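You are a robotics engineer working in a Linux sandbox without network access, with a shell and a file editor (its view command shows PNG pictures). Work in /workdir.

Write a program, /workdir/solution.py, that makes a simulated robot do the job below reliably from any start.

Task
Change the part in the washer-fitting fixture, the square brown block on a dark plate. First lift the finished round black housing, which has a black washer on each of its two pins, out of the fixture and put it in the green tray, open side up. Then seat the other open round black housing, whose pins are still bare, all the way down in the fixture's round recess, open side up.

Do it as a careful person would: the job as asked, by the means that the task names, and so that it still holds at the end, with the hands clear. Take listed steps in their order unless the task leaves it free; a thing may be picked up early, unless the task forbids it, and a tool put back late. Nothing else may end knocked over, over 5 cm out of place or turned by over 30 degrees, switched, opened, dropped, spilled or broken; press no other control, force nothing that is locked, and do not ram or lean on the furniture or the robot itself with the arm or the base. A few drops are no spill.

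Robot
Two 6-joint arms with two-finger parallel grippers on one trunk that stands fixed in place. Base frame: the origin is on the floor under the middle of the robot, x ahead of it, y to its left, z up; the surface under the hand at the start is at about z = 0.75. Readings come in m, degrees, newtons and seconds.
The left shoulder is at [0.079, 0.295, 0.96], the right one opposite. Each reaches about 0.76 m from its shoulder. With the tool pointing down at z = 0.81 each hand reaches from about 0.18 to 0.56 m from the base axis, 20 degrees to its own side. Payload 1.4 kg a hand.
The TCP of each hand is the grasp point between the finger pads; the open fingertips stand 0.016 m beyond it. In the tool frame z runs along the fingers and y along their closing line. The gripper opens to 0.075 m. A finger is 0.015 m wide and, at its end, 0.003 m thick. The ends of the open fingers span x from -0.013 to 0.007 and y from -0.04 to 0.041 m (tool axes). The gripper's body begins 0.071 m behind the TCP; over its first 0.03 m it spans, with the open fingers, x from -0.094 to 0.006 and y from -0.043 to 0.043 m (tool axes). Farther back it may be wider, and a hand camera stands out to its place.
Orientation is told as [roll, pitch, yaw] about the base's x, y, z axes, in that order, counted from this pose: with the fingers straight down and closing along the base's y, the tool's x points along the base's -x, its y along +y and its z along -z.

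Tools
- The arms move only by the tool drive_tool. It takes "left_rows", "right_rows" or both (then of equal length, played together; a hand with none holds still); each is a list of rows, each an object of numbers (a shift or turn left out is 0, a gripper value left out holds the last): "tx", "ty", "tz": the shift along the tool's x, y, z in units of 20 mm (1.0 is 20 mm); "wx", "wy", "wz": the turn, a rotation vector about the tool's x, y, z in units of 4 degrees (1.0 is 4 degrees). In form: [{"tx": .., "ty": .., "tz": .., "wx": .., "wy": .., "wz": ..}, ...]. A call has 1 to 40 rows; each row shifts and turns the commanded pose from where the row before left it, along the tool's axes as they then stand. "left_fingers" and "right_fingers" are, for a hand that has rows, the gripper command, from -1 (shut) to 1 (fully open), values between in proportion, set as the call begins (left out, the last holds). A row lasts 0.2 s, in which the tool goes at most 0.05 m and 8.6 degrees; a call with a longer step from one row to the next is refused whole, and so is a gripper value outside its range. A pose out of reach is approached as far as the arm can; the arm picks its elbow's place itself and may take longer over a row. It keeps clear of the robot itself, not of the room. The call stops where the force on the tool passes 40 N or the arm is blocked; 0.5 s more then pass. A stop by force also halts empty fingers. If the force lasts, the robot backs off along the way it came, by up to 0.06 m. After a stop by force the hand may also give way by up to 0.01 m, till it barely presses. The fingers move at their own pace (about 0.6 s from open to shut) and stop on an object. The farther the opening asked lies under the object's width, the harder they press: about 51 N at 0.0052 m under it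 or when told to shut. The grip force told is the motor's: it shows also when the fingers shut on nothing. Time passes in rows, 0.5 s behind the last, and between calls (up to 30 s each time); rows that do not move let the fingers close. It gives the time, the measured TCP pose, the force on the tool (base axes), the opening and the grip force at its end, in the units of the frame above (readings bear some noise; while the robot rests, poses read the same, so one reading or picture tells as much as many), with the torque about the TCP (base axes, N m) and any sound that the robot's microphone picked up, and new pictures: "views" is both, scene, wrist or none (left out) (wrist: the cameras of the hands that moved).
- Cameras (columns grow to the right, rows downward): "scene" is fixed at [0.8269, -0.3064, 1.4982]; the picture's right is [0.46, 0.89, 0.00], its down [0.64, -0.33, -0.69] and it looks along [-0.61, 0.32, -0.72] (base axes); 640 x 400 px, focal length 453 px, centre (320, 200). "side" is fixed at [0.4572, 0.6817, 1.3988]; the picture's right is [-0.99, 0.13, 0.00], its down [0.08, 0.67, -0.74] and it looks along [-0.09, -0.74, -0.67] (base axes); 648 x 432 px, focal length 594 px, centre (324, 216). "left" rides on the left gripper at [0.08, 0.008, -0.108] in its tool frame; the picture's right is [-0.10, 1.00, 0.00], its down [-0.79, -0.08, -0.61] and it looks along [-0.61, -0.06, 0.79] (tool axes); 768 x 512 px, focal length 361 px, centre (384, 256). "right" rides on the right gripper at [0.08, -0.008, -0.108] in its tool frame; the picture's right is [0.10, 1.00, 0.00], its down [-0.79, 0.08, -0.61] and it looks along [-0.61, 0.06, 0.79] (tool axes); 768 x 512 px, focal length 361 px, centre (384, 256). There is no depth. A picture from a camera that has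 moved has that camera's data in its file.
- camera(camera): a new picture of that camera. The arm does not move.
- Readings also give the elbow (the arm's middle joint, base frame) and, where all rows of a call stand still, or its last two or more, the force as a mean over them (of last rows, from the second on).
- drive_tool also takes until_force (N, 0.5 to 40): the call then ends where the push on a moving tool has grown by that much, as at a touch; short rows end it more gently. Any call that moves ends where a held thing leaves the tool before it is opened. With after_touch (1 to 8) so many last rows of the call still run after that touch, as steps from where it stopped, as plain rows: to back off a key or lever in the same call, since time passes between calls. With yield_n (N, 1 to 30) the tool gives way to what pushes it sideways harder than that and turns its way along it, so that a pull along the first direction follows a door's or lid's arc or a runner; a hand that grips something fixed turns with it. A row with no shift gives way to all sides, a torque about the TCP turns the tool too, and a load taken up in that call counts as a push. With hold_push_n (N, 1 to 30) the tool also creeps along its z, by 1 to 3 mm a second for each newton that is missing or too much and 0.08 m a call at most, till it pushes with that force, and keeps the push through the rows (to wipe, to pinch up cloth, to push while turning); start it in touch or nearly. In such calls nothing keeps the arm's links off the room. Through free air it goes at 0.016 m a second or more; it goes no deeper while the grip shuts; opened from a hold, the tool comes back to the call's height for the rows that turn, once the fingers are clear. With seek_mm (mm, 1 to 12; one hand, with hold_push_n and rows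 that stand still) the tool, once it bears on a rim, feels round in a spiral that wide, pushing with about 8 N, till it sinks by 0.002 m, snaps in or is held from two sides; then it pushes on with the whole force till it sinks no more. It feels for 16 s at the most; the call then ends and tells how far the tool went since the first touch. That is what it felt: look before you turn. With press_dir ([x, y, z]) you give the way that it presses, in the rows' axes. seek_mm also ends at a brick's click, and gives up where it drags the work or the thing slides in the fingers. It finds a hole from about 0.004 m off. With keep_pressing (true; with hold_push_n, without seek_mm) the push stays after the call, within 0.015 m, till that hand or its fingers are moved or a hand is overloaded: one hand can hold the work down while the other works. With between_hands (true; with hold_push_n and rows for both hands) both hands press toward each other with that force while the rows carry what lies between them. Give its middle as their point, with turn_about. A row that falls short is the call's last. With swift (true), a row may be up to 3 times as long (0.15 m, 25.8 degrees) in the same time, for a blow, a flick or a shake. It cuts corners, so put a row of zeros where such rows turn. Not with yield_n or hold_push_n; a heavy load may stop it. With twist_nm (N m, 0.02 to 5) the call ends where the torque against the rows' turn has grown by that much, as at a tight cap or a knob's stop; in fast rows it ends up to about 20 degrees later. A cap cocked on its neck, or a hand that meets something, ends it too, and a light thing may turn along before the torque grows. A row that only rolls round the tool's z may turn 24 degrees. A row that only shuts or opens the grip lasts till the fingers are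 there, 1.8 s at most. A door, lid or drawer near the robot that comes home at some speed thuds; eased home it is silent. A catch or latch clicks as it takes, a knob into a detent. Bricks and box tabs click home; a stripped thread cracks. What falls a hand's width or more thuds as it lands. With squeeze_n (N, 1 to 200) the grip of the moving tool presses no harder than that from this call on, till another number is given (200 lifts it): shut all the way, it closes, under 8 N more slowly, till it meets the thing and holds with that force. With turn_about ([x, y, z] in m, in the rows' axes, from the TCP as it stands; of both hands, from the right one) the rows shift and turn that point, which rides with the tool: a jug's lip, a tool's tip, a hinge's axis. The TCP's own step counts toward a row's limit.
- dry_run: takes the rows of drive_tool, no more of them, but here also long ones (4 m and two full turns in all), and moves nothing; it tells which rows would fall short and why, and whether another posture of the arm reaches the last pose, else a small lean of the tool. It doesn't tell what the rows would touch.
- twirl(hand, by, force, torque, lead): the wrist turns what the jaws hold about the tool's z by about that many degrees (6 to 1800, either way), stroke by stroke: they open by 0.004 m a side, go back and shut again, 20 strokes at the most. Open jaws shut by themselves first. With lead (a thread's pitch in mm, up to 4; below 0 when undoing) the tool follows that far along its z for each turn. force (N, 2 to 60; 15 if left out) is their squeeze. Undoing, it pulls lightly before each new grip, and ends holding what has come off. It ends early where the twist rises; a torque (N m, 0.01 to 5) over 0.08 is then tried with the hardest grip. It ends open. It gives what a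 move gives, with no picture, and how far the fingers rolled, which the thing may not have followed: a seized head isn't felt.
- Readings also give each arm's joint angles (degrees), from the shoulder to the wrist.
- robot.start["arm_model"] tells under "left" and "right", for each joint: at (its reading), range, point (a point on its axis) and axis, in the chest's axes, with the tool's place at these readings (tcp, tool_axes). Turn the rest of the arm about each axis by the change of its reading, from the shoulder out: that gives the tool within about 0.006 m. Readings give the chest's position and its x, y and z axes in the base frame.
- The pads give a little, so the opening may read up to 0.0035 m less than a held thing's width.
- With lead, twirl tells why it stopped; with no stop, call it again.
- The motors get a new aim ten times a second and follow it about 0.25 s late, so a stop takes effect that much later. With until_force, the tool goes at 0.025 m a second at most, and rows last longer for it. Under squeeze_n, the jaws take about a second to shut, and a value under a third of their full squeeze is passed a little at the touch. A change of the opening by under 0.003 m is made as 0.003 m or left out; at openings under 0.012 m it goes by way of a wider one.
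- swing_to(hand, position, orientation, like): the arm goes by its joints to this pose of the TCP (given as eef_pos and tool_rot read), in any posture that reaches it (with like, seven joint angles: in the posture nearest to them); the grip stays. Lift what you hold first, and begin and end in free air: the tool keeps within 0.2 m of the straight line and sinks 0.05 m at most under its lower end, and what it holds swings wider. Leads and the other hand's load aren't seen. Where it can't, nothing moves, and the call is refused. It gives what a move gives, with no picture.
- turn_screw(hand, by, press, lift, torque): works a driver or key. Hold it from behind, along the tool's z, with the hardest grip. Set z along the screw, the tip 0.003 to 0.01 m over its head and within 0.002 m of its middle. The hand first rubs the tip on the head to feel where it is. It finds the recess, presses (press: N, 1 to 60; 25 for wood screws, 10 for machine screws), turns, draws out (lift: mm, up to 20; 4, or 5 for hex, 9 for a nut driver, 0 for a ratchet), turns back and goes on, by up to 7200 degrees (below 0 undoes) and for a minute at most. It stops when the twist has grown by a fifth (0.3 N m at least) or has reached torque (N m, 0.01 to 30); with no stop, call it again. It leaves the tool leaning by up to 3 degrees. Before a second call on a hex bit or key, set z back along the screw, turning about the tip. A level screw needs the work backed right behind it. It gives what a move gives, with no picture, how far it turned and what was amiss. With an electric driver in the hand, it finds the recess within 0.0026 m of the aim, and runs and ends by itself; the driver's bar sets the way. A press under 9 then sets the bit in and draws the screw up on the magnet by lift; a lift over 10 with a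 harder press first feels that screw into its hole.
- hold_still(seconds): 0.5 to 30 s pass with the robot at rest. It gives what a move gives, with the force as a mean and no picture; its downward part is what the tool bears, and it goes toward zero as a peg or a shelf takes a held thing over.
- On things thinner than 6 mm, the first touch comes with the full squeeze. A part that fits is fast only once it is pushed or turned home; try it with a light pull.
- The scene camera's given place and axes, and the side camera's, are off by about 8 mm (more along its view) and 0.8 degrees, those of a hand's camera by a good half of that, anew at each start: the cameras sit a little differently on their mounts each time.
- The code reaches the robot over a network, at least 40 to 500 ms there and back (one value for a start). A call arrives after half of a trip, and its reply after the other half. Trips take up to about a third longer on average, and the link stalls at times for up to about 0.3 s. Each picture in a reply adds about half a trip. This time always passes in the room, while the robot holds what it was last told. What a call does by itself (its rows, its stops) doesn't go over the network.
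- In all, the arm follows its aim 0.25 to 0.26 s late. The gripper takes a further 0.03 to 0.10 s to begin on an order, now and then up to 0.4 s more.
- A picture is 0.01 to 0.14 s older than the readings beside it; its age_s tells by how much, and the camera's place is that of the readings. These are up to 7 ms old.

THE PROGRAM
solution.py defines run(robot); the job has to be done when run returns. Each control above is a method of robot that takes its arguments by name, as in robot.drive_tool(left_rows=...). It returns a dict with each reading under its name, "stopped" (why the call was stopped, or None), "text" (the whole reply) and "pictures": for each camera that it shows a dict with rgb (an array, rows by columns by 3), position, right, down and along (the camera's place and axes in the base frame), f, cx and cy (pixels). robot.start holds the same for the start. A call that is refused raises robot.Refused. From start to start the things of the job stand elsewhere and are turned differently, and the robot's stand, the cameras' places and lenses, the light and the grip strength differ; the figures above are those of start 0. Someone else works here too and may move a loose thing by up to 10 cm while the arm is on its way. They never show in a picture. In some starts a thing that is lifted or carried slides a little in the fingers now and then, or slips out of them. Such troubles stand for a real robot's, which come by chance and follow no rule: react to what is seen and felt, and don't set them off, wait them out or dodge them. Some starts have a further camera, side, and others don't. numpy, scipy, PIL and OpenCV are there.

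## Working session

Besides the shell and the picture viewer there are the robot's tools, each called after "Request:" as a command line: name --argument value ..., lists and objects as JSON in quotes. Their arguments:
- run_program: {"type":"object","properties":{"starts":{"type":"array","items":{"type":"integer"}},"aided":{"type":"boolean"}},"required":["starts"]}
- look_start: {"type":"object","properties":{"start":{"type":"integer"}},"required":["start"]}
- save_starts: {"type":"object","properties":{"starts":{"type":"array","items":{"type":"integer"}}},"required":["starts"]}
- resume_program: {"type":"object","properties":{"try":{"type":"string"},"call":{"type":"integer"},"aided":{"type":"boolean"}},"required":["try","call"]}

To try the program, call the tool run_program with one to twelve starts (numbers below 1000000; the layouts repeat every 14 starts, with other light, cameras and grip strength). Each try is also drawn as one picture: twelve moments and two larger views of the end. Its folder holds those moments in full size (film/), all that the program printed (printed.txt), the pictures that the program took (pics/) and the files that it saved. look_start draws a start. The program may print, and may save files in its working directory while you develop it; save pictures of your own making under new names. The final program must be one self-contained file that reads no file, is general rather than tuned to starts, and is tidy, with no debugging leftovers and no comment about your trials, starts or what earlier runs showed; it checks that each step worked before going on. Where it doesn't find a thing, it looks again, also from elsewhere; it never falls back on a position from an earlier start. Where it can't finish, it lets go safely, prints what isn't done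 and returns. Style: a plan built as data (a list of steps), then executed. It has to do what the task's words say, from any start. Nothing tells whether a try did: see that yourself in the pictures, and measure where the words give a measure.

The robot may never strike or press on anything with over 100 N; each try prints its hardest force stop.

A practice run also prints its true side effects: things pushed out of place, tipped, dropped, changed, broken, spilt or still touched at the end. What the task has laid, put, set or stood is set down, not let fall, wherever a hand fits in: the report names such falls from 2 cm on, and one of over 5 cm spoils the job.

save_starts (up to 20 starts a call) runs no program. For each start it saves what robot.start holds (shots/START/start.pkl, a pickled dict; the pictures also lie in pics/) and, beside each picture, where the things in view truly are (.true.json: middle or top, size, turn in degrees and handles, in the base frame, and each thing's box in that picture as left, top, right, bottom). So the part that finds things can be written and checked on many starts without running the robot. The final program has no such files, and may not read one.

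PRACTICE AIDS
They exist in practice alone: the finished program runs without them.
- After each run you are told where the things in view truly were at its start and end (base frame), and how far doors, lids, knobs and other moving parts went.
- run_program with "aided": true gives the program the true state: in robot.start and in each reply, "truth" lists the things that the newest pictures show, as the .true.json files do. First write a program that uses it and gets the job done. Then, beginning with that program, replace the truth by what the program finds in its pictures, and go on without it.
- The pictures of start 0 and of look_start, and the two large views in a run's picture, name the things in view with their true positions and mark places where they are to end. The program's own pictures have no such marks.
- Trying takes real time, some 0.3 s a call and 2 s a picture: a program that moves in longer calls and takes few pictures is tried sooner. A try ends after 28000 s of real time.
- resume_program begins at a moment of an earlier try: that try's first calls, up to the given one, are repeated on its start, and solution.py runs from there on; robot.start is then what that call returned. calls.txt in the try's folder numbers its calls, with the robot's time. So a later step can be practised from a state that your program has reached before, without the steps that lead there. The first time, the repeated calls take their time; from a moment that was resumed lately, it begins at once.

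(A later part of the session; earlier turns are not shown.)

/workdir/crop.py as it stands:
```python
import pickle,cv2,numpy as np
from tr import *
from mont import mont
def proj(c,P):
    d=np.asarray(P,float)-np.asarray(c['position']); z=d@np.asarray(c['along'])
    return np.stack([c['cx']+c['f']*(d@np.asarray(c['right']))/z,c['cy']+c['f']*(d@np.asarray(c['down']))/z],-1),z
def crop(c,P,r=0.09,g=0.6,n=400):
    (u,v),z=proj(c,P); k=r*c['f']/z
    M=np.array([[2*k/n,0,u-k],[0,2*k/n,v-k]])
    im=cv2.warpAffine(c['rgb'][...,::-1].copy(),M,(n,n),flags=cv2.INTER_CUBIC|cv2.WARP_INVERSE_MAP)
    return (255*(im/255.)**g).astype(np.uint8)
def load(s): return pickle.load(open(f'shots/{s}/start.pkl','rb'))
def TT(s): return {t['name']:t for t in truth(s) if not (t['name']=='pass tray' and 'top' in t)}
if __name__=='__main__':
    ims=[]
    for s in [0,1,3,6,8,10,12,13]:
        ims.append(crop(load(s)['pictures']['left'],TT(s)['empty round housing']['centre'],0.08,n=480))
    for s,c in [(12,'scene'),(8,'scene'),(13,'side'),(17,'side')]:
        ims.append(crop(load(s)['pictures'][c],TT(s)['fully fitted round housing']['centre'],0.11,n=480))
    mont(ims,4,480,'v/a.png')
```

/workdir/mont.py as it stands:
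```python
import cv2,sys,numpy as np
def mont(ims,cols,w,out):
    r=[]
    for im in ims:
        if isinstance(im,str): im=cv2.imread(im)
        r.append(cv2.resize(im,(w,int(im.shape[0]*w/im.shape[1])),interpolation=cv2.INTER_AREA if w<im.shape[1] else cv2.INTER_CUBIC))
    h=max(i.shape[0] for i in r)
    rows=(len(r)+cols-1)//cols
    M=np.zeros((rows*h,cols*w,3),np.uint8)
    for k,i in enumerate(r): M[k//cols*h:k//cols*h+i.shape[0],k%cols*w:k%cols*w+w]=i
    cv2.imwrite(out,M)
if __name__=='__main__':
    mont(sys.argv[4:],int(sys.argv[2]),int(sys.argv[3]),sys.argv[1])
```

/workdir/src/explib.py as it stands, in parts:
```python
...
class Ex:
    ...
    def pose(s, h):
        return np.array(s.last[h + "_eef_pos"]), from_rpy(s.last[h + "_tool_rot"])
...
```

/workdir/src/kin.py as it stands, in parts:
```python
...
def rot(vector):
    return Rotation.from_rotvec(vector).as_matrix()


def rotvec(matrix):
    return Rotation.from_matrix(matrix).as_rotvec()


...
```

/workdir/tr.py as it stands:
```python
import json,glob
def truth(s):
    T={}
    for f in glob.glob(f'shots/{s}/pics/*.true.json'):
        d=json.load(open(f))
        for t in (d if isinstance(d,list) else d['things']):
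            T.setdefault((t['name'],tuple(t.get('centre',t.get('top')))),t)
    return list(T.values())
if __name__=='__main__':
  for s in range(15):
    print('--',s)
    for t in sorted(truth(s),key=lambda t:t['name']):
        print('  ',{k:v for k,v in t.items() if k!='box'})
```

View /workdir/v/a.png

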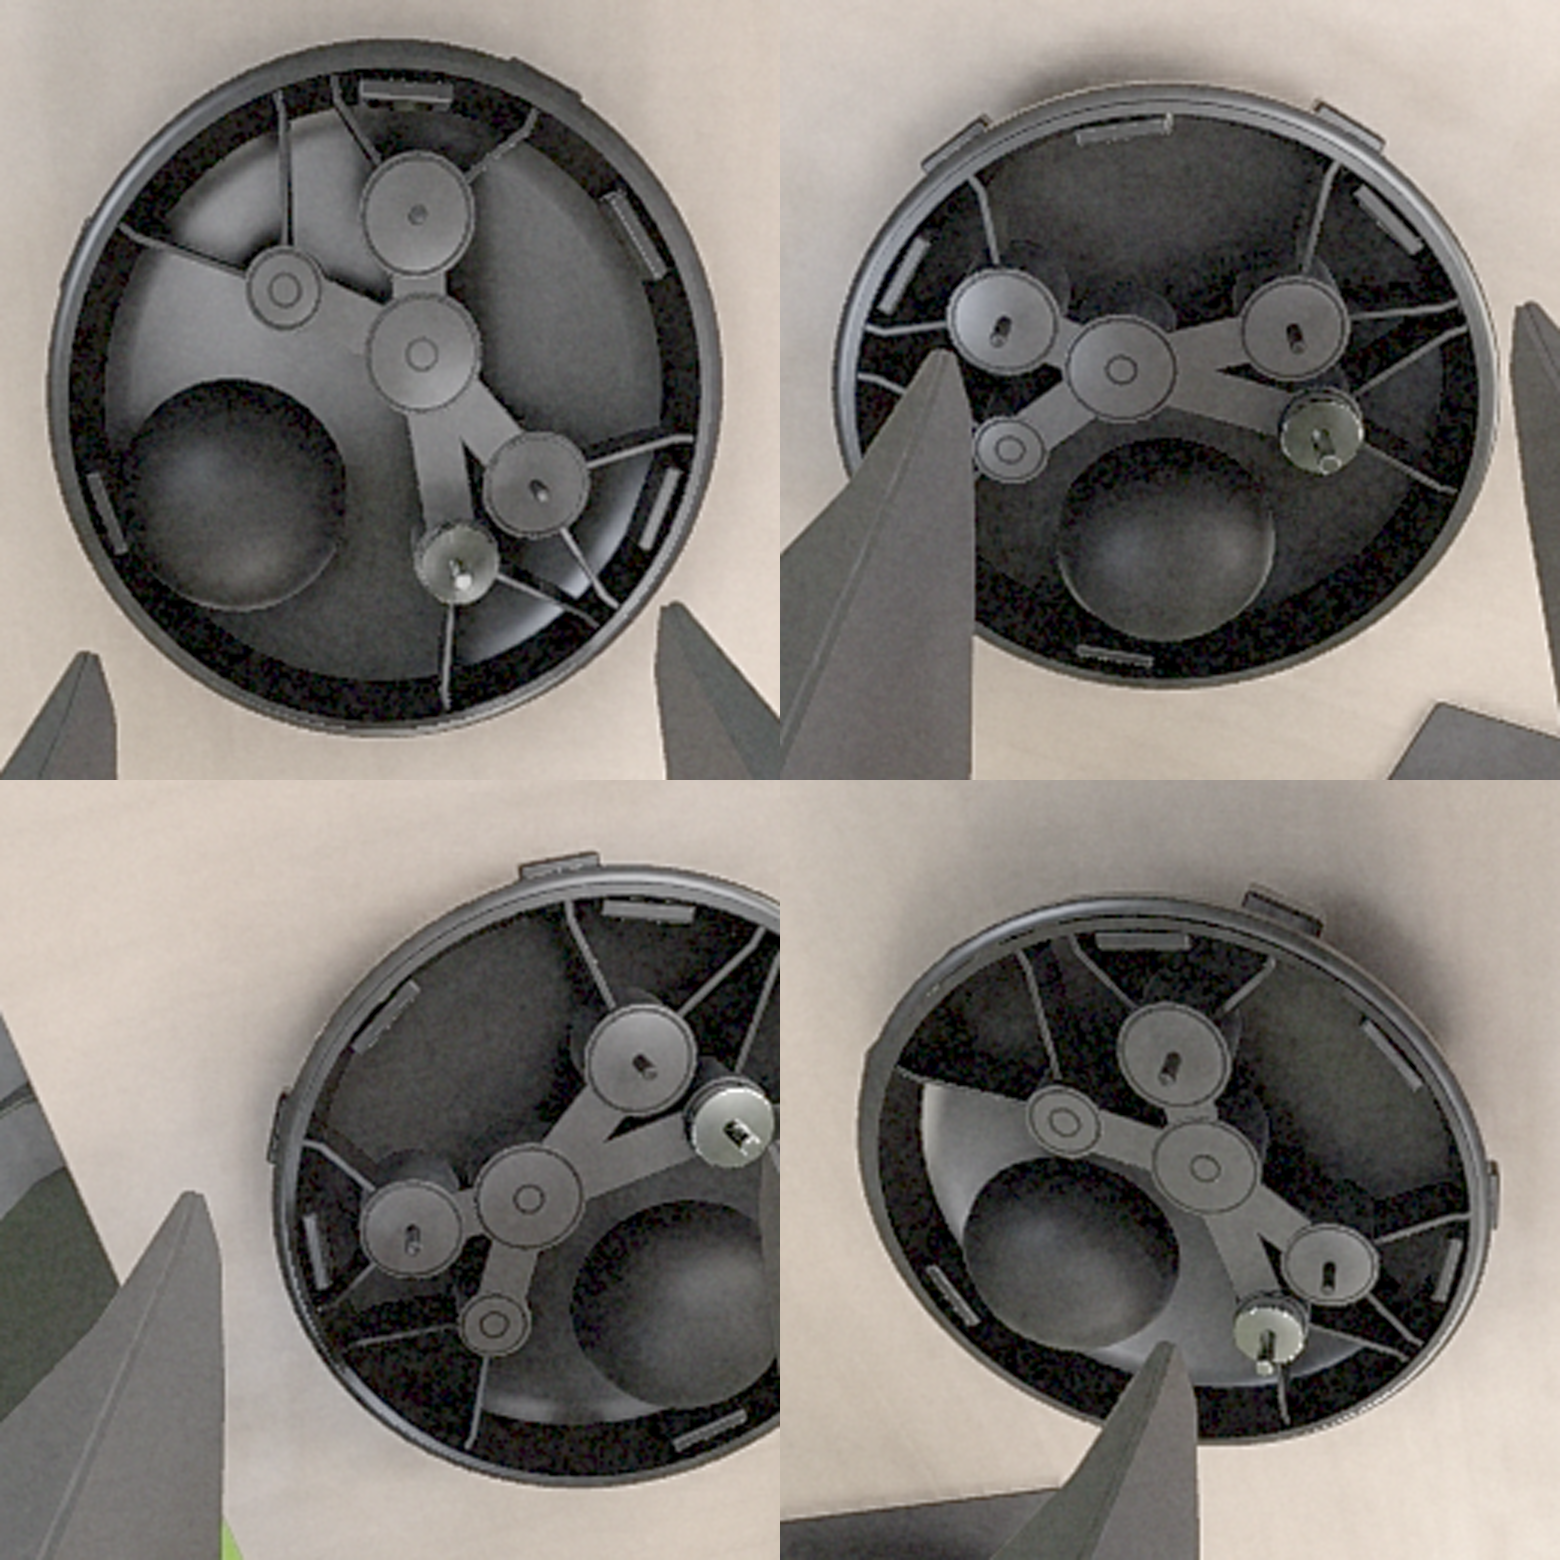

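```bash
cd /workdir; cat > ba.py <<'E'
exec(open('src/kin.py').read())
import pickle
from scipy.ndimage import map_coordinates
np.set_printoptions(precision=2,suppress=True,linewidth=160)
L=pickle.load(open('runs/002_start0/log.pkl','rb'))
V={1:((0,0),(270,15),dict(A=(417,212),C=(422,353),D=(284,290),B=(536,483),M=(458,565),P=(464,581),c1=(406,93),c2=(634,236),c3=(661,509),c4=(109,514),D1=(122,229),D2=(279,93),A1=(334,79),A2=(533,115),B1=(692,439),B2=(617,607),M1=(597,626),M2=(446,707))),
4:((780,0),(245,115),dict(A=(1003,320),C=(1122,369),D=(1009,450),B=(1293,327),M=(1322,436),P=(1330,465),c1=(904,275),c2=(1124,130),c3=(1389,219),c4=(1115,657),D2=(861,376),A1=(866,330),A2=(972,175),B1=(1337,164),B2=(1456,304),M1=(1465,329),M2=(1454,490))),
5:((0,780),(235,95),dict(A=(411,1227),C=(529,1197),D=(492,1324),B=(639,1058),M=(733,1127),P=(753,1148),c1=(316,1251),c2=(387,1017),c3=(649,911),c4=(710,1431),D1=(470,1446),A2=(305,1142),B1=(570,902),B2=(763,931))),
6:((780,780),(170,45),dict(A=(1174,1054),C=(1205,1168),D=(1064,1121),B=(1330,1262),M=(1270,1335),P=(1264,1368),c1=(1143,941),c2=(1392,1053),c3=(1447,1270),c4=(953,1296),D1=(900,1072),D2=(1021,953),A1=(1072,938),A2=(1273,960),B1=(1469,1217),B2=(1419,1344),M1=(1406,1358),M2=(1287,1420)))}
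names=list(V[1][2]); ids=list(V)
obs={i:{k:(np.array(v)-V[i][0]+0.5)/3-0.5+V[i][1] for k,v in V[i][2].items()} for i in V}
x0=[];nom={}
for i in ids:
    c=L[i][1]['pictures']['left']; t=[t for t in L[i][1]['truth'] if t['name'].startswith('empty')][0]
    A=np.array([c['right'],c['down'],c['along']]); H=np.array(t['centre']);H[2]=0.75
    Rz=rot([0,0,np.radians(t['yaw'])]); nom[i]=(A,c['position'],H,Rz)
    x0+=[*rotvec(A@Rz),*(A@(H-c['position']))]
def pr(x,P):
    q=P@rot(x[:3]).T+x[3:6]; return 360.9*q[...,:2]/q[...,2:]+[383.5,255.5]
x0=np.r_[x0,np.tile([0,0,0.035],len(names)),0.06,0.037]
sil={}
def res(x):
    P=dict(zip(names,x[24:-2].reshape(-1,3))); r=[]
    for n,i in enumerate(ids):
        p=x[6*n:6*n+6]
        for k,u in obs[i].items(): r+=list(pr(p,P[k])-u)
        r+=list((p-x0[6*n:6*n+6])*[1,1,1,5,5,5])
        if i in sil:
            R=rot(p[:3]); o=-R.T@p[3:]; d=np.c_[(sil[i]-[383.5,255.5])/360.9,np.ones(len(sil[i]))]@R
            q=o+d*((x[-1]-o[2])/d[:,2])[:,None]; r+=list((np.hypot(q[:,0],q[:,1])-x[-2])*1500)
    r+=[1e4*(P[k][2]-0.035) for k in 'AB']+[1e4*(P['A'][1]-P['B'][1]),1e4*(P['B'][0]-P['A'][0]-0.05)]
    zs=np.array([P[k][2] for k in ('c1','c2','c3','c4')]); r+=list(1e4*(zs-zs.mean()))
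    zs=np.array([P[k][2] for k in names[10:]]); r+=list(3e3*(zs-zs.mean()))
    if not sil: r+=[1e4*(P['B'][0]-0.021),1e4*(P['B'][1]-0.021)]
    return np.array(r)
x=least_squares(res,x0,loss='soft_l1',x_scale='jac').x
x[-2:]=0.06,0.037
a=np.radians(np.arange(0,360,3)); rr=np.arange(0.054,0.068,0.0001)
for n,i in enumerate(ids):
    g=L[i][1]['pictures']['left']['rgb'].mean(2)
    P=np.stack([np.cos(a)[:,None]*rr,np.sin(a)[:,None]*rr,0.037+0*a[:,None]*rr],-1); u=pr(x[6*n:],P)
    v=map_coordinates(g,[u[...,1],u[...,0]],order=3); d=v[:,8:]-v[:,:-8]; k=d.argmax(1); ok=d.max(1)>50
    sil[i]=u[np.arange(len(a)),k+4][ok]
s=least_squares(res,x,loss='cauchy',f_scale=0.4,x_scale='jac'); x=s.x
print('med',np.median(abs(s.fun)),'R,z',x[-2:]*1000)
for k,p in zip(names,x[24:-2].reshape(-1,3)): print(k,p*1000,'r %.1f ang %.0f'%(1000*np.hypot(*p[:2]),np.degrees(np.arctan2(p[1],p[0]))))
for n,i in enumerate(ids):
    A,c,H,Rz=nom[i]; R=rot(x[6*n:6*n+3]); A2=R@Rz.T; c2=H-A2.T@x[6*n+3:6*n+6]
    print(i,'cam err mm',(c2-c)*1000,'deg',np.degrees(rotvec(A2.T@A)))
E
python3 ba.py
```

```text
med 0.10529465240675592 R,z [60.5  32.93]
A [-28.9   20.74  35.  ] r 35.6 ang 144
C [-8.51 12.07 35.14] r 14.8 ang 125
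D [-28.81  -4.25  35.27] r 29.1 ang -172
B [21.1  20.74 35.  ] r 29.6 ang 45
M [27.19  2.11 39.67] r 27.3 ang 4
P [27.11  2.12 50.81] r 27.2 ang 4
c1 [-45.86  27.17  32.2 ] r 53.3 ang 149
c2 [-8.67 52.54 32.19] r 53.2 ang 99
c3 [36.22 39.37 32.2 ] r 53.5 ang 47
c4 [ -9.54 -52.77  32.2 ] r 53.6 ang -100
D1 [-49.46 -24.31  33.19] r 55.1 ang -154
D2 [-54.67   8.76  33.23] r 55.4 ang 171
A1 [-52.5   17.56  33.25] r 55.4 ang 162
A2 [-33.16  44.1   33.22] r 55.2 ang 127
B1 [26.56 48.71 33.22] r 55.5 ang 61
B2 [49.4  25.1  33.22] r 55.4 ang 27
M1 [51.69 20.5  33.21] r 55.6 ang 22
M2 [ 54.02 -12.32  33.19] r 55.4 ang -13
1 cam err mm [-12.84  -6.27 -15.22] deg [-0.43 -4.75 -0.99]
4 cam err mm [-13.57  -4.65 -11.57] deg [-1.41 -4.61 -0.91]
5 cam err mm [-12.13  -2.31  -5.05] deg [-1.78 -4.05 -0.73]
6 cam err mm [ -8.13  -6.71 -12.21] deg [-0.11 -4.69 -1.37]
```

```bash
cd /workdir; python3 - <<'E'
from crop import *
ims=[]
for s in range(1,7):
    for h in ('left','right'):
        ims.append((255*(load(s)['pictures'][h]['rgb'][...,::-1]/255.)**0.7).astype(np.uint8))
mont(ims,4,480,'v/a.png')
E
```

```text
(no output)
```

View /workdir/v/a.png

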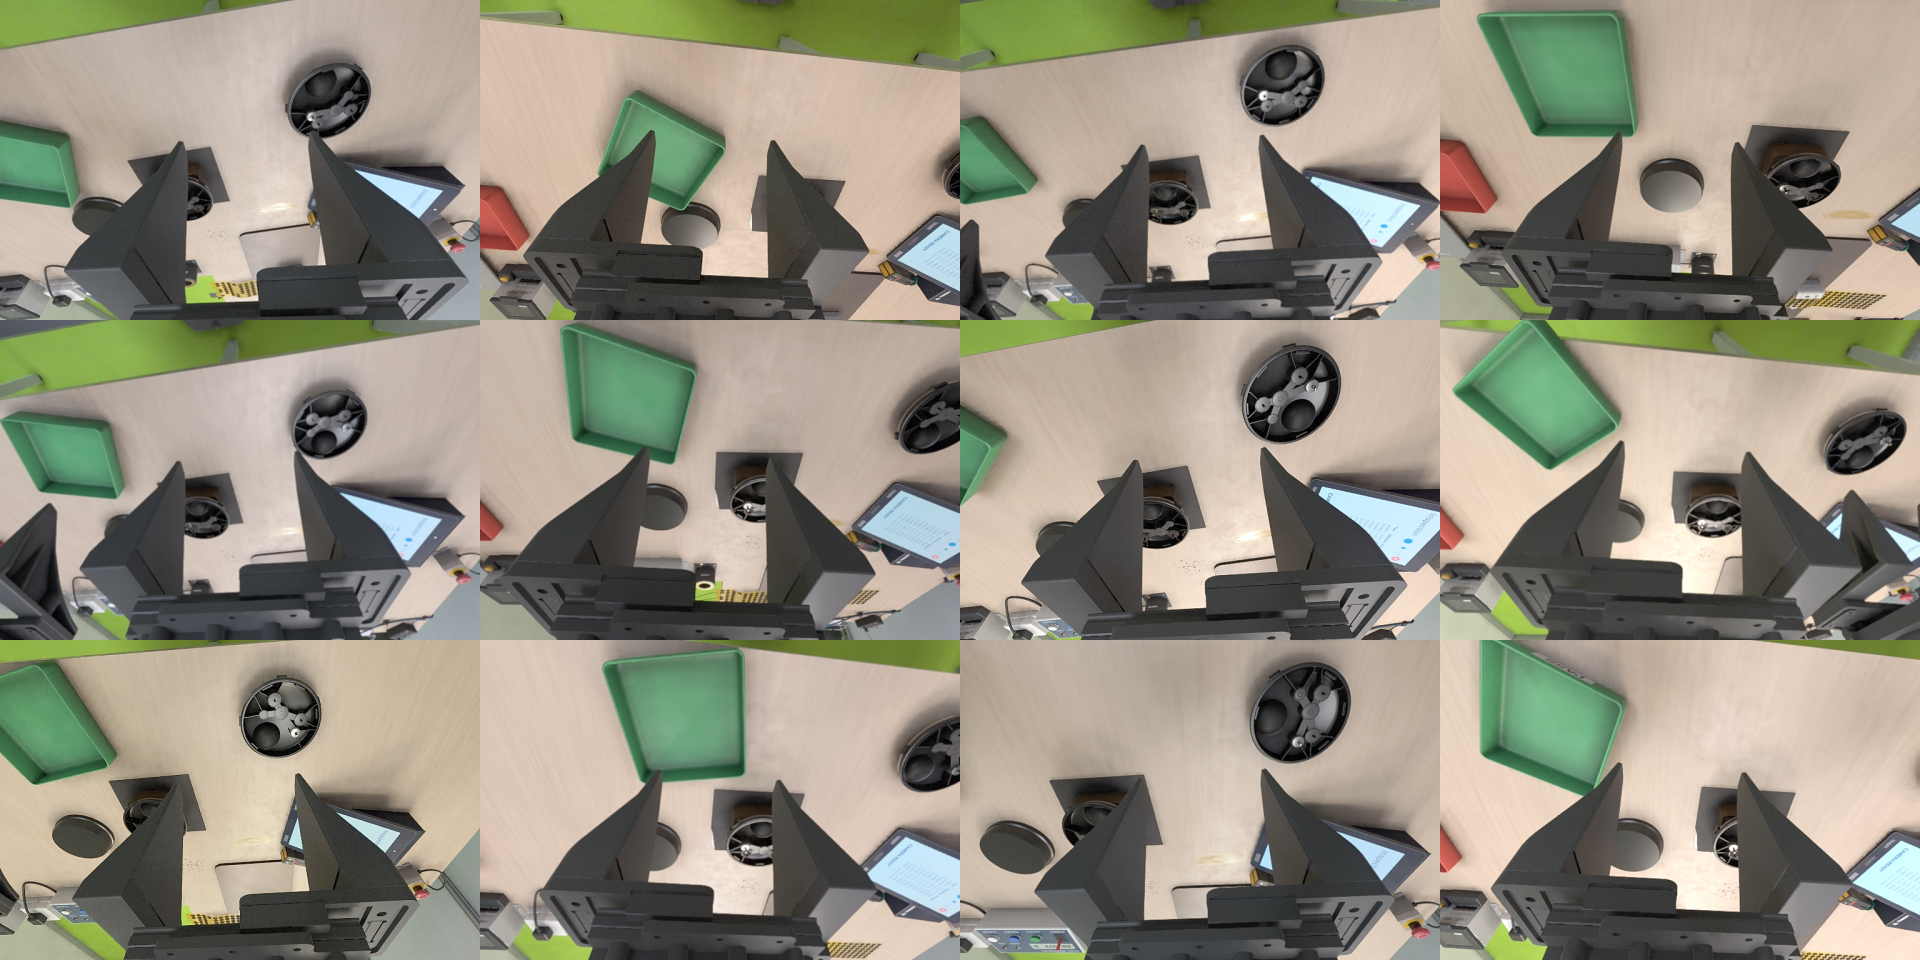

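```bash
cd /workdir; cat > src/kin.py <<'E'
import cv2
import numpy as np
from scipy import ndimage
from scipy.spatial.transform import Rotation

UP = np.array([0.0, 0.0, 1.0])
FINGERS_DOWN = np.diag([-1.0, 1.0, -1.0])
MM = 0.001
DEG = np.pi / 180


# ---------------------------------------------------------------- geometry

def rot(vector):
    return Rotation.from_rotvec(vector).as_matrix()


def rotvec(matrix):
    return Rotation.from_matrix(matrix).as_rotvec()


def unit(vectors):
    return vectors / np.maximum(np.linalg.norm(vectors, axis=-1, keepdims=True), 1e-12)


def dot(a, b):
    return np.sum(a * b, axis=-1)


def heading(angle):
    angle = np.asarray(angle, float)
    return np.stack([np.cos(angle), np.sin(angle), np.zeros_like(angle)], axis=-1)


def angle_about(axis, a, b):
    return np.arctan2(dot(axis, np.cross(a, b)), dot(a, b) - dot(a, axis) * dot(b, axis))


def angle_between(a, b):
    return np.arctan2(np.linalg.norm(np.cross(a, b), axis=-1), dot(a, b))


def turn_onto(a, b):
    """The shortest rotation that takes direction a to direction b."""
    return rot(unit(np.cross(a, b)) * angle_between(a, b))


def tool_axes(yaw, pitch):
    return rot(np.multiply.outer(yaw, UP)) @ rot(np.multiply.outer(pitch, [0, 1, 0])) @ FINGERS_DOWN


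class Pose:
    """A place p with axes R; pose @ pose chains them, pose(points) maps points out of it."""

    def __init__(self, p=(0, 0, 0), R=np.eye(3)):
        self.p, self.R = np.array(p, float), np.array(R, float)

    def __call__(self, points):
        return np.asarray(points) @ self.R.T + self.p

    def __matmul__(self, other):
        return Pose(self(other.p), self.R @ other.R)

    def inverse(self):
        return Pose(-self.p @ self.R, self.R.T)

    def shifted(self, by):
        return Pose(self.p + by, self.R)

    def tilt(self):
        return angle_between(self.R[:, 2], UP)

    def yaw(self):
        return np.arctan2(self.R[1, 0] - self.R[0, 1], self.R[0, 0] + self.R[1, 1])


class Chain:
    """Closed-form kinematics of an arm: a swivel, three parallel hinges and a two-joint wrist."""

    def __init__(self, start, side):
        model = start["arm_model"][side]
        chest = Pose(start["chest position"], np.transpose(start["chest axes"]))
        used = [i for i, axis in enumerate(model["axis"]) if np.linalg.norm(axis) > 0.5]
        self.at = np.radians(model["at"])[used]
        self.low, self.high = np.radians(model["range"])[used].T
        self.low[2], self.high[2] = 14 * DEG, 138 * DEG  # neither stretched out nor folded on itself
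        self.point = chest(np.array(model["point"])[used])
        self.axis = unit(np.array(model["axis"])[used] @ chest.R.T)
        self.tool = chest @ Pose(model["tcp"], np.transpose(model["tool_axes"]))
        self.wrist = self.point[5] + self.axis[5] * dot(self.point[4] - self.point[5], self.axis[5])

    def joints(self, places, axes):
        """Joint angles for tool poses (n x 3, n x 3 x 3)."""
        point, axis, hinge = self.point, self.axis, self.axis[1]
        turn = axes @ self.tool.R.T
        wrist = places + turn @ (self.wrist - self.tool.p) - point[0]
        swivel = angle_about(axis[0], self.wrist - point[0], wrist)
        back = rot(-swivel[:, None] * axis[0])
        turn, wrist = back @ turn, point[0] + dot(back, wrist[:, None])
        sixth = turn @ axis[5]
        fifth = unit(np.cross(hinge, sixth)) * np.sign(dot(np.cross(hinge, axis[5]), axis[4]))
        hinges = angle_about(hinge, axis[4], fifth)
        bent = rot(hinges[:, None] * hinge)
        span = wrist + bent @ (point[3] - self.wrist) - point[1]
        upper, fore = point[2] - point[1], point[3] - point[2]
        cosine = (dot(span, span) - upper @ upper - fore @ fore) / 2 / np.sqrt(upper @ upper * (fore @ fore))
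        rest = angle_about(hinge, upper, fore)
        elbow = np.sign(rest) * np.arccos(np.clip(cosine, -1, 1)) - rest
        shoulder = angle_about(hinge, upper + rot(elbow[:, None] * hinge) @ fore, span)
        return self.at + np.stack([swivel, shoulder, np.where(cosine > 1, -np.pi, elbow),
                                   hinges - shoulder - elbow, angle_about(fifth, bent @ axis[5], sixth),
                                   angle_about(sixth, fifth, turn @ axis[4])], axis=1)

    def room(self, places, axes):
        """How far the nearest joint is from its end at each pose; below 0 it is out of reach."""
        q = self.joints(np.reshape(places, (-1, 3)), np.reshape(axes, (-1, 3, 3)))
        return np.minimum(q - self.low, self.high - q).min(axis=1)
E
cat > t1.py <<'E'
exec(open('src/kin.py').read())
import pickle
np.set_printoptions(precision=1,suppress=True,linewidth=160)
L=pickle.load(open('runs/002_start0/log.pkl','rb'))
for h in ('left','right'):
  ch=Chain(L[0][1],h)
  print(np.degrees(angle_about(ch.axis[1],ch.point[2]-ch.point[1],ch.point[3]-ch.point[2])-ch.at[2]))
  for i in (3,5,11):
    r=L[i][1]; R=Rotation.from_euler('xyz',r[h+'_tool_rot'],degrees=True).as_matrix()@FINGERS_DOWN
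    print(np.degrees(ch.joints(np.array([r[h+'_eef_pos']]),R[None])),r[h+'_joint angles'])
from crop import load,TT
seen=set()
for s in range(14):
    F=np.array(TT(s)['brown nest']['top'])
    if tuple(F) in seen: continue
    seen.add(tuple(F)); ch=Chain(load(s),'right'); out=[]
    for phi in (-172,-135,-120,-80,-55,-35,4,80,115):
        a=(phi-90)*DEG; p=F+0.058*heading(a)+0.035*UP; best=None
        for pitch in range(0,-46,-3):
            for sd in (1,-1):
                R=tool_axes(a+sd*90*DEG,pitch*DEG)
                if best is None and min(ch.room(p,R)[0],ch.room(p+0.035*UP,R)[0])>3*DEG: best=pitch
        out.append((phi,best))
    print(F*100,out)
E
python3 t1.py
```

```text
-13.750462287476234
[[ -8.3  23.8 111.6  54.7  78.8  50.3]] [-8.3, 23.8, 0.0, 111.6, 54.7, 78.8, 50.3]
[[ 31.1  16.5 122.1  47.4 103.6 -67.8]] [31.0, 16.4, 0.0, 122.2, 47.3, 103.6, -67.9]
[[  0.    9.4 106.1  73.7  90.2   0.2]] [0.0, 9.4, 0.0, 106.0, 73.7, 90.1, 0.1]
-13.768128904659084
[[43.8 17.1 77.5 85.3 90.1 43.8]] [43.9, 17.1, 0.0, 77.4, 85.3, 90.2, 43.8]
[[43.8 17.1 77.5 85.3 90.1 43.8]] [43.9, 17.1, 0.0, 77.4, 85.3, 90.2, 43.8]
[[ 72.8 -13.2 127.2  46.1 119.3  53.5]] [72.7, -13.2, 0.0, 127.2, 46.2, 119.3, 53.4]
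[52.   7.  77.5] [(-172, -42), (-135, -27), (-120, -24), (-80, -21), (-55, None), (-35, -24), (4, -21), (80, None), (115, None)]
[57.   7.  77.5] [(-172, None), (-135, -36), (-120, -33), (-80, -42), (-55, None), (-35, None), (4, -33), (80, None), (115, None)]
[52.  -3.  77.5] [(-172, -21), (-135, -12), (-120, -9), (-80, 0), (-55, 0), (-35, 0), (4, -9), (80, -36), (115, None)]
[52.   2.  77.5] [(-172, -30), (-135, -21), (-120, -18), (-80, 0), (-55, 0), (-35, 0), (4, -15), (80, -42), (115, None)]
[57.   2.  77.5] [(-172, -39), (-135, -30), (-120, -27), (-80, -30), (-55, None), (-35, -30), (4, -27), (80, None), (115, None)]
[47.   7.  77.5] [(-172, -33), (-135, -18), (-120, -15), (-80, -6), (-55, 0), (-35, 0), (4, -12), (80, -33), (115, None)]
```

```bash
cd /workdir; sed -i 's/14 \* DEG, 138/24 * DEG, 138/' src/kin.py; cat > src/explib.py <<'E'

import pickle, os
np.set_printoptions(precision=1,suppress=True,linewidth=200)
class Ex:
    def __init__(s, robot):
        s.r = robot; s.last = robot.start; s.log = [("start", robot.start)]
        s.ch = {h: Chain(robot.start, h) for h in ("left", "right")}
        s.T = {}; s.truth(robot.start)
    def truth(s, rep):
        s.T.update({t['name']: t for t in rep.get('truth', []) if not (t['name']=='pass tray' and 'top' in t)})
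    def pose(s, h):
        return Pose(s.last[h + "_eef_pos"], Rotation.from_euler('xyz',s.last[h + "_tool_rot"],degrees=True).as_matrix()@FINGERS_DOWN)
    def note(s, tag, rep, h=None, goal=None):
        s.log.append((tag, rep)); s.truth(rep)
        if "left_eef_pos" in rep: s.last = rep
        if h:
            a = s.pose(h); goal = goal or a
            print(len(s.log)-1, tag, h, 't', rep['t'], 'p', a.p*1000, 'err', 1000*(a.p - goal.p), np.degrees(rotvec(a.R @ goal.R.T)), 'F', rep[h + "_force"], 'w', rep[h+'_grip_width'], rep[h+'_grasp_force'], rep['stopped'], [l for l in rep['text'].split('\n') if not l.startswith(('left_','right_','chest','t:')) and 'allow a turn' not in l])
        return rep
    def go(s, h, p, R, step=0.025, tag='go', still=0, **kw):
        a = s.pose(h); p0, R0 = a.p, a.R; p = np.array(p, float)
        if s.ch[h].room(p, R)[0] < 0: print('unreachable', h, p*1000); return
        w = rotvec(R0.T @ R)
        n = int(max(1, np.ceil(np.linalg.norm(p - p0) / step), np.ceil(np.degrees(np.linalg.norm(w)) / 6)))
        rows = []
        for k in range(n):
            t = (R0 @ rot(w * k / n)).T @ (p - p0) / n / 0.02; a = np.degrees(w) / n / 4
            rows.append(dict(zip(("tx", "ty", "tz", "wx", "wy", "wz"), map(float, [*t, *a]))))
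        rows += [{"tx":0.0}]*still
        if 'fingers' in kw: kw[h + '_fingers'] = kw.pop('fingers')
        return s.note(tag, s.r.drive_tool(**{h + "_rows": rows}, **kw), h, Pose(p, R))
    def save(s):
        pickle.dump(s.log, open("log.pkl", "wb"))
E
cat > src/e2.py <<'E'

def run(robot):
    e = Ex(robot)
    g = lambda n: np.array(e.T[n]['centre'])
    def view(h, P, dyaw, pitch, back, z, **kw):
        d = P - e.ch[h].point[0]; yaw = np.arctan2(d[1], d[0]) + dyaw*DEG
        p = P - back*heading(yaw); p[2] = z
        e.go(h, p, tool_axes(yaw, pitch*DEG), views='wrist', tag='view', **kw)
    try:
        H='empty round housing'; F='fully fitted round housing'
        view('left', g(H), 0, 0, 0.0, 0.89)
        view('right', g('pass tray'), 0, 0, 0.0, 0.9)
        view('right', g(F), 0, -22, 0.08, 0.89)
        view('right', g(F), 0, -32, 0.04, 0.87)
        view('right', g(F), 0, -35, 0.03, 0.87, fingers=-0.2, still=3)
        view('right', g(F), 0, -35, 0.17, 0.87, fingers=1)
        view('right', g(F), 0, -42, 0.17, 0.81)
        view('right', g(F), 0, -30, 0.17, 0.88)
        view('right', g('pass tray'), 0, -15, 0.0, 0.88, fingers=-1)
        view('left', g(F), 0, -18, 0.06, 0.89)
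        view('left', g(F), 25, -28, 0.02, 0.87)
    finally:
        e.save()
E
cat src/kin.py src/explib.py src/e2.py > solution.py
```

```text
(no output)
```

Request:
run_program --starts '[6,7]' --aided true

```text
start 6: the program ran to its end; ended at 27 s after 11 calls; force stops 0; side effects: none; picture: runs/003_start6/film.png
truly, at the start (base frame, m): fully fitted round housing middle [0.52, 0.019, 0.8], turned -90.0 degrees; pass tray top [0.364, -0.289, 0.754], turned -112.0 degrees; empty round housing middle [0.356, 0.314, 0.775], turned 0.0 degrees; brown nest top [0.52, 0.02, 0.775], turned -90.0 degrees; pass tray middle [0.364, -0.289, 0.77], turned -112.0 degrees; rubber washer middle [0.541, 0.049, 0.81], turned -90.0 degrees; rubber washer middle [0.541, -0.001, 0.81], turned -90.0 degrees; brown nest fixture middle [0.523, 0.016, 0.769], turned -90.0 degrees; housing cover middle [0.595, -0.19, 0.765], turned -90.0 degrees; tablet middle [0.596, 0.396, 0.799], turned -9.0 degrees; tablet button middle [0.63, 0.292, 0.761], slid to -0.0 (shut 0.0, open 0.001); green push-button switch middle [0.701, 0.326, 0.767], turned -23.0 degrees
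truly, at the end (base frame, m): fully fitted round housing middle [0.52, 0.019, 0.8], turned -90.0 degrees; pass tray top [0.364, -0.289, 0.754], turned -112.0 degrees; empty round housing middle [0.356, 0.314, 0.775], turned 0.0 degrees; brown nest top [0.52, 0.02, 0.775], turned -90.0 degrees; rubber washer middle [0.541, 0.049, 0.81], turned -90.0 degrees; rubber washer middle [0.541, -0.001, 0.81], turned -90.0 degrees; brown nest fixture middle [0.523, 0.016, 0.769], turned -90.0 degrees; pass tray middle [0.364, -0.289, 0.77], turned -112.0 degrees; housing cover middle [0.595, -0.19, 0.765], turned -90.0 degrees; tablet button middle [0.63, 0.292, 0.761], slid to -0.0 (shut 0.0, open 0.001); green push-button switch middle [0.701, 0.326, 0.767], turned -23.0 degrees; tablet middle [0.596, 0.396, 0.799], turned -9.0 degrees; green button middle [0.72, 0.37, 0.766], slid to -0.0 (shut 0.0, open 0.003)
truly, parts that move: tablet button slides from 0 (shut) to 1 (open) mm: -0 at the start, -0 to -0 on the way, -0 at the end; black box lid turns from 0 (shut) to 170 (open) degrees: -0 at the start, -0 to -0 on the way, -0 at the end; green button slides from 0 (shut) to 3 (open) mm: -0 at the start, -0 to -0 on the way, -0 at the end; console power switch turns from 0 (shut) to 50 (open) degrees: 50 at the start, 50 to 50 on the way, 50 at the end
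1 view left t 2.0 p [357.4 315.5 891.6] err [1.4 1.5 1.6] [ 0.4 -0.6  0.1] F [-0.2, -0.9, 1.7] w 0.075 0.0 None []
2 view right t 4.9 p [ 365.8 -288.3  905. ] err [1.8 0.7 5. ] [-0.4 -0.8  0.1] F [0.4, 1.5, 2.1] w 0.075 0.1 None []
3 view right t 8.5 p [450.6 -29.6 889. ] err [-3.7 -3.  -1. ] [ 0.6  0.9 -0.6] F [-2.0, -1.5, 0.5] w 0.075 0.0 None []
4 view right t 10.1 p [489.9  -1.5 875. ] err [2.8 2.3 5. ] [ 0.5 -0.7  0.3] F [-0.5, -1.2, 1.1] w 0.075 0.0 None []
5 view right t 12.1 p [495.7   2.2 869.8] err [ 0.4  0.3 -0.2] [-0.2  0.2  0.1] F [0.6, 0.3, 2.3] w 0.03 0.1 None []
6 view right t 14.5 p [379.3 -78.5 860.2] err [-1.  -0.6 -9.8] [-1.   1.  -0.1] F [5.5, 5.6, -0.8] w 0.0747 0.1 None []
7 view right t 16.3 p [382.6 -75.2 817.7] err [2.3 2.7 7.7] [ 0.6 -1.1  0.1] F [0.0, 0.3, 3.2] w 0.0747 0.2 None []
8 view right t 18.2 p [374.7 -80.3 870.1] err [-5.6 -2.4 -9.9] [-0.6  1.   0.4] F [-3.3, -3.0, -1.6] w 0.0747 0.0 None []
9 view right t 21.2 p [ 364.2 -286.1  881.4] err [0.2 2.9 1.4] [0.6 0.1 0.2] F [-3.1, 1.3, -2.8] w 0.0 40.2 None []
10 view left t 24.8 p [468.6  48.7 892. ] err [-0.2 -1.6  2. ] [-0.7  0.2  0.6] F [-9.7, 6.8, -1.9] w 0.075 0.1 None []
11 view left t 27.0 p [498.3  22.  871.4] err [-1.8  0.8  1.4] [ 0.1  0.5 -0.8] F [-9.4, 7.1, -0.8] w 0.075 0.1 None []

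start 7: the program ran to its end; ended at 26 s after 11 calls; force stops 0; side effects: none; picture: runs/003_start7/film.png
truly, at the start (base frame, m): fully fitted round housing middle [0.52, 0.019, 0.8], turned -90.0 degrees; pass tray top [0.318, -0.275, 0.754], turned -148.0 degrees; empty round housing middle [0.326, 0.286, 0.775], turned -88.0 degrees; brown nest top [0.52, 0.02, 0.775], turned -90.0 degrees; rubber washer middle [0.541, 0.049, 0.81], turned -90.0 degrees; pass tray middle [0.318, -0.275, 0.77], turned -148.0 degrees; rubber washer middle [0.541, -0.001, 0.81], turned -90.0 degrees; brown nest fixture middle [0.523, 0.016, 0.769], turned -90.0 degrees; housing cover middle [0.595, -0.19, 0.765], turned -90.0 degrees; tablet button middle [0.63, 0.292, 0.761], slid to -0.0 (shut 0.0, open 0.001); tablet middle [0.596, 0.396, 0.799], turned -9.0 degrees
truly, at the end (base frame, m): fully fitted round housing middle [0.52, 0.019, 0.8], turned -90.0 degrees; pass tray top [0.318, -0.275, 0.754], turned -148.0 degrees; empty round housing middle [0.326, 0.286, 0.775], turned -88.0 degrees; brown nest top [0.52, 0.02, 0.775], turned -90.0 degrees; rubber washer middle [0.541, -0.001, 0.81], turned -90.0 degrees; rubber washer middle [0.541, 0.049, 0.81], turned -90.0 degrees; brown nest fixture middle [0.523, 0.016, 0.769], turned -90.0 degrees; pass tray middle [0.318, -0.275, 0.77], turned -148.0 degrees; housing cover middle [0.595, -0.19, 0.765], turned -90.0 degrees; tablet button middle [0.63, 0.292, 0.761], slid to -0.0 (shut 0.0, open 0.001); green push-button switch middle [0.701, 0.326, 0.767], turned -23.0 degrees; tablet middle [0.596, 0.396, 0.799], turned -9.0 degrees; green button middle [0.72, 0.37, 0.766], slid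 to -0.0 (shut 0.0, open 0.003); console power switch middle [0.868, -0.183, 0.82], turned to 50.0 degrees (shut 0.0, open 50.0)
truly, parts that move: tablet button slides from 0 (shut) to 1 (open) mm: -0 at the start, -0 to -0 on the way, -0 at the end; black box lid turns from 0 (shut) to 170 (open) degrees: -0 at the start, -0 to -0 on the way, -0 at the end; green button slides from 0 (shut) to 3 (open) mm: -0 at the start, -0 to -0 on the way, -0 at the end; console power switch turns from 0 (shut) to 50 (open) degrees: 50 at the start, 50 to 50 on the way, 50 at the end
1 view left t 2.4 p [326.4 284.1 892.8] err [ 0.4 -1.9  2.8] [-0.  -0.7  0.2] F [2.6, -0.6, 1.4] w 0.075 0.0 None []
2 view right t 5.4 p [ 319.1 -275.   902.7] err [1.1 0.  2.7] [-0.2 -0.5 -0.1] F [-0.2, 0.4, 2.0] w 0.075 0.0 None []
3 view right t 8.9 p [451.  -27.7 887.8] err [-3.3 -1.1 -2.2] [ 0.4  0.7 -0.3] F [-5.6, -4.8, -1.8] w 0.075 0.0 None []
4 view right t 10.3 p [489.5  -1.2 876.4] err [2.4 2.6 6.4] [ 0.5 -0.7  0.1] F [1.7, 1.2, 1.8] w 0.075 0.1 None []
5 view right t 12.2 p [495.3   1.4 869. ] err [-0.1 -0.5 -1. ] [-0.2  0.2  0.1] F [-0.4, 0.1, 1.2] w 0.0302 0.1 None []
6 view right t 14.5 p [380.7 -78.8 862.9] err [ 0.4 -0.9 -7.1] [-0.8  0.8  0.2] F [5.1, 2.4, 0.1] w 0.0744 0.1 None []
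7 view right t 16.2 p [382.  -77.2 816.3] err [1.7 0.7 6.3] [ 0.5 -0.8  0.1] F [0.7, -0.2, 1.7] w 0.0744 0.1 None []
8 view right t 18.0 p [378.  -79.7 872.6] err [-2.3 -1.8 -7.4] [-0.4  0.7 -0.1] F [-4.0, -3.1, -2.6] w 0.0744 0.0 None []
9 view right t 20.8 p [ 321.4 -273.3  882. ] err [3.4 1.7 2. ] [ 0.3 -0.5 -0.4] F [1.5, 1.5, -0.4] w 0.0 39.5 None []
10 view left t 24.1 p [467.8  55.1 889.6] err [-1.   4.8 -0.4] [-0.3  0.4  0.2] F [-4.6, 2.6, 0.0] w 0.075 0.1 None []
11 view left t 26.1 p [497.   20.8 868.9] err [-3.1 -0.4 -1.1] [ 0.5  0.3 -0.7] F [-6.1, 4.9, -0.1] w 0.075 0.1 None []
```

```bash
cd /workdir; cat > show.py <<'E'
import pickle,numpy as np,cv2,sys
from mont import mont
# show.py run cols width idx[:cam] ...
L=pickle.load(open(f'runs/{sys.argv[1]}/log.pkl','rb'))
ims=[]
for a in sys.argv[4:]:
    a=a.split(':'); P=L[int(a[0])][1]['pictures']; c=a[1] if len(a)>1 and a[1] else [k for k in P][-1]
    im=(255*(P[c]['rgb'][...,::-1]/255.)**0.6).astype(np.uint8)
    if len(a)>2:
        x,y,w,h=map(int,a[2].split(',')); im=im[y:y+h,x:x+w]
    ims.append(im)
mont(ims,int(sys.argv[2]),int(sys.argv[3]),'v/a.png')
E
python3 show.py 003_start6 3 600 3 4 5 7 9 11
```

```text
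(no output)
```

View /workdir/v/a.png

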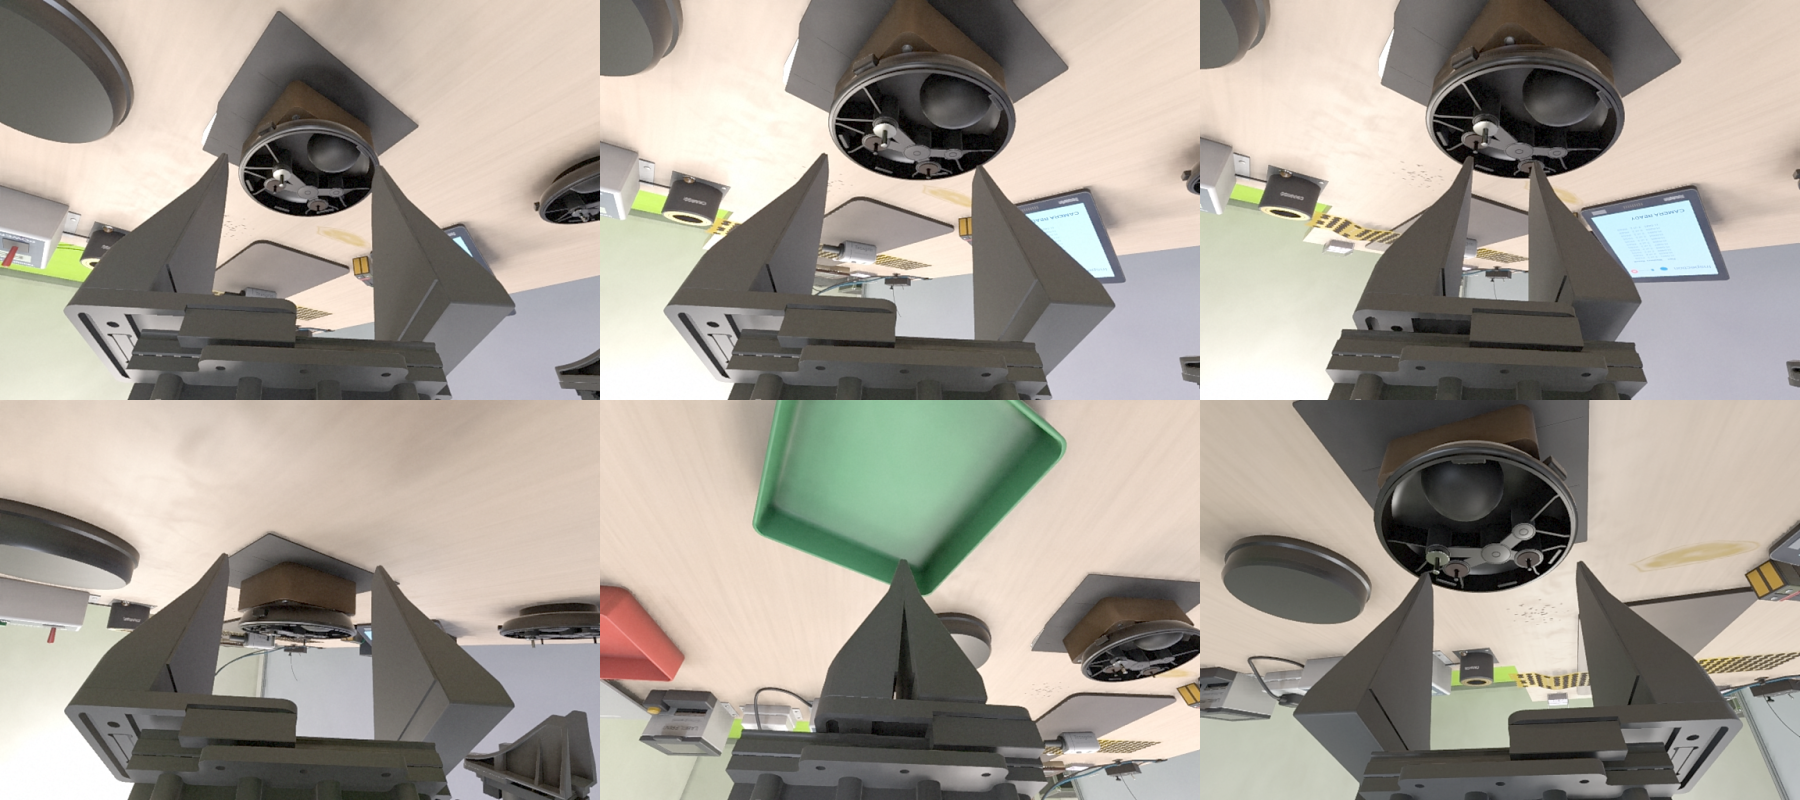

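```bash
cd /workdir; python3 show.py 003_start6 2 800 7::280,160,240,160 4::230,0,375,250 7::588,220,180,120 7::588,392,180,120
```

```text
(no output)
```

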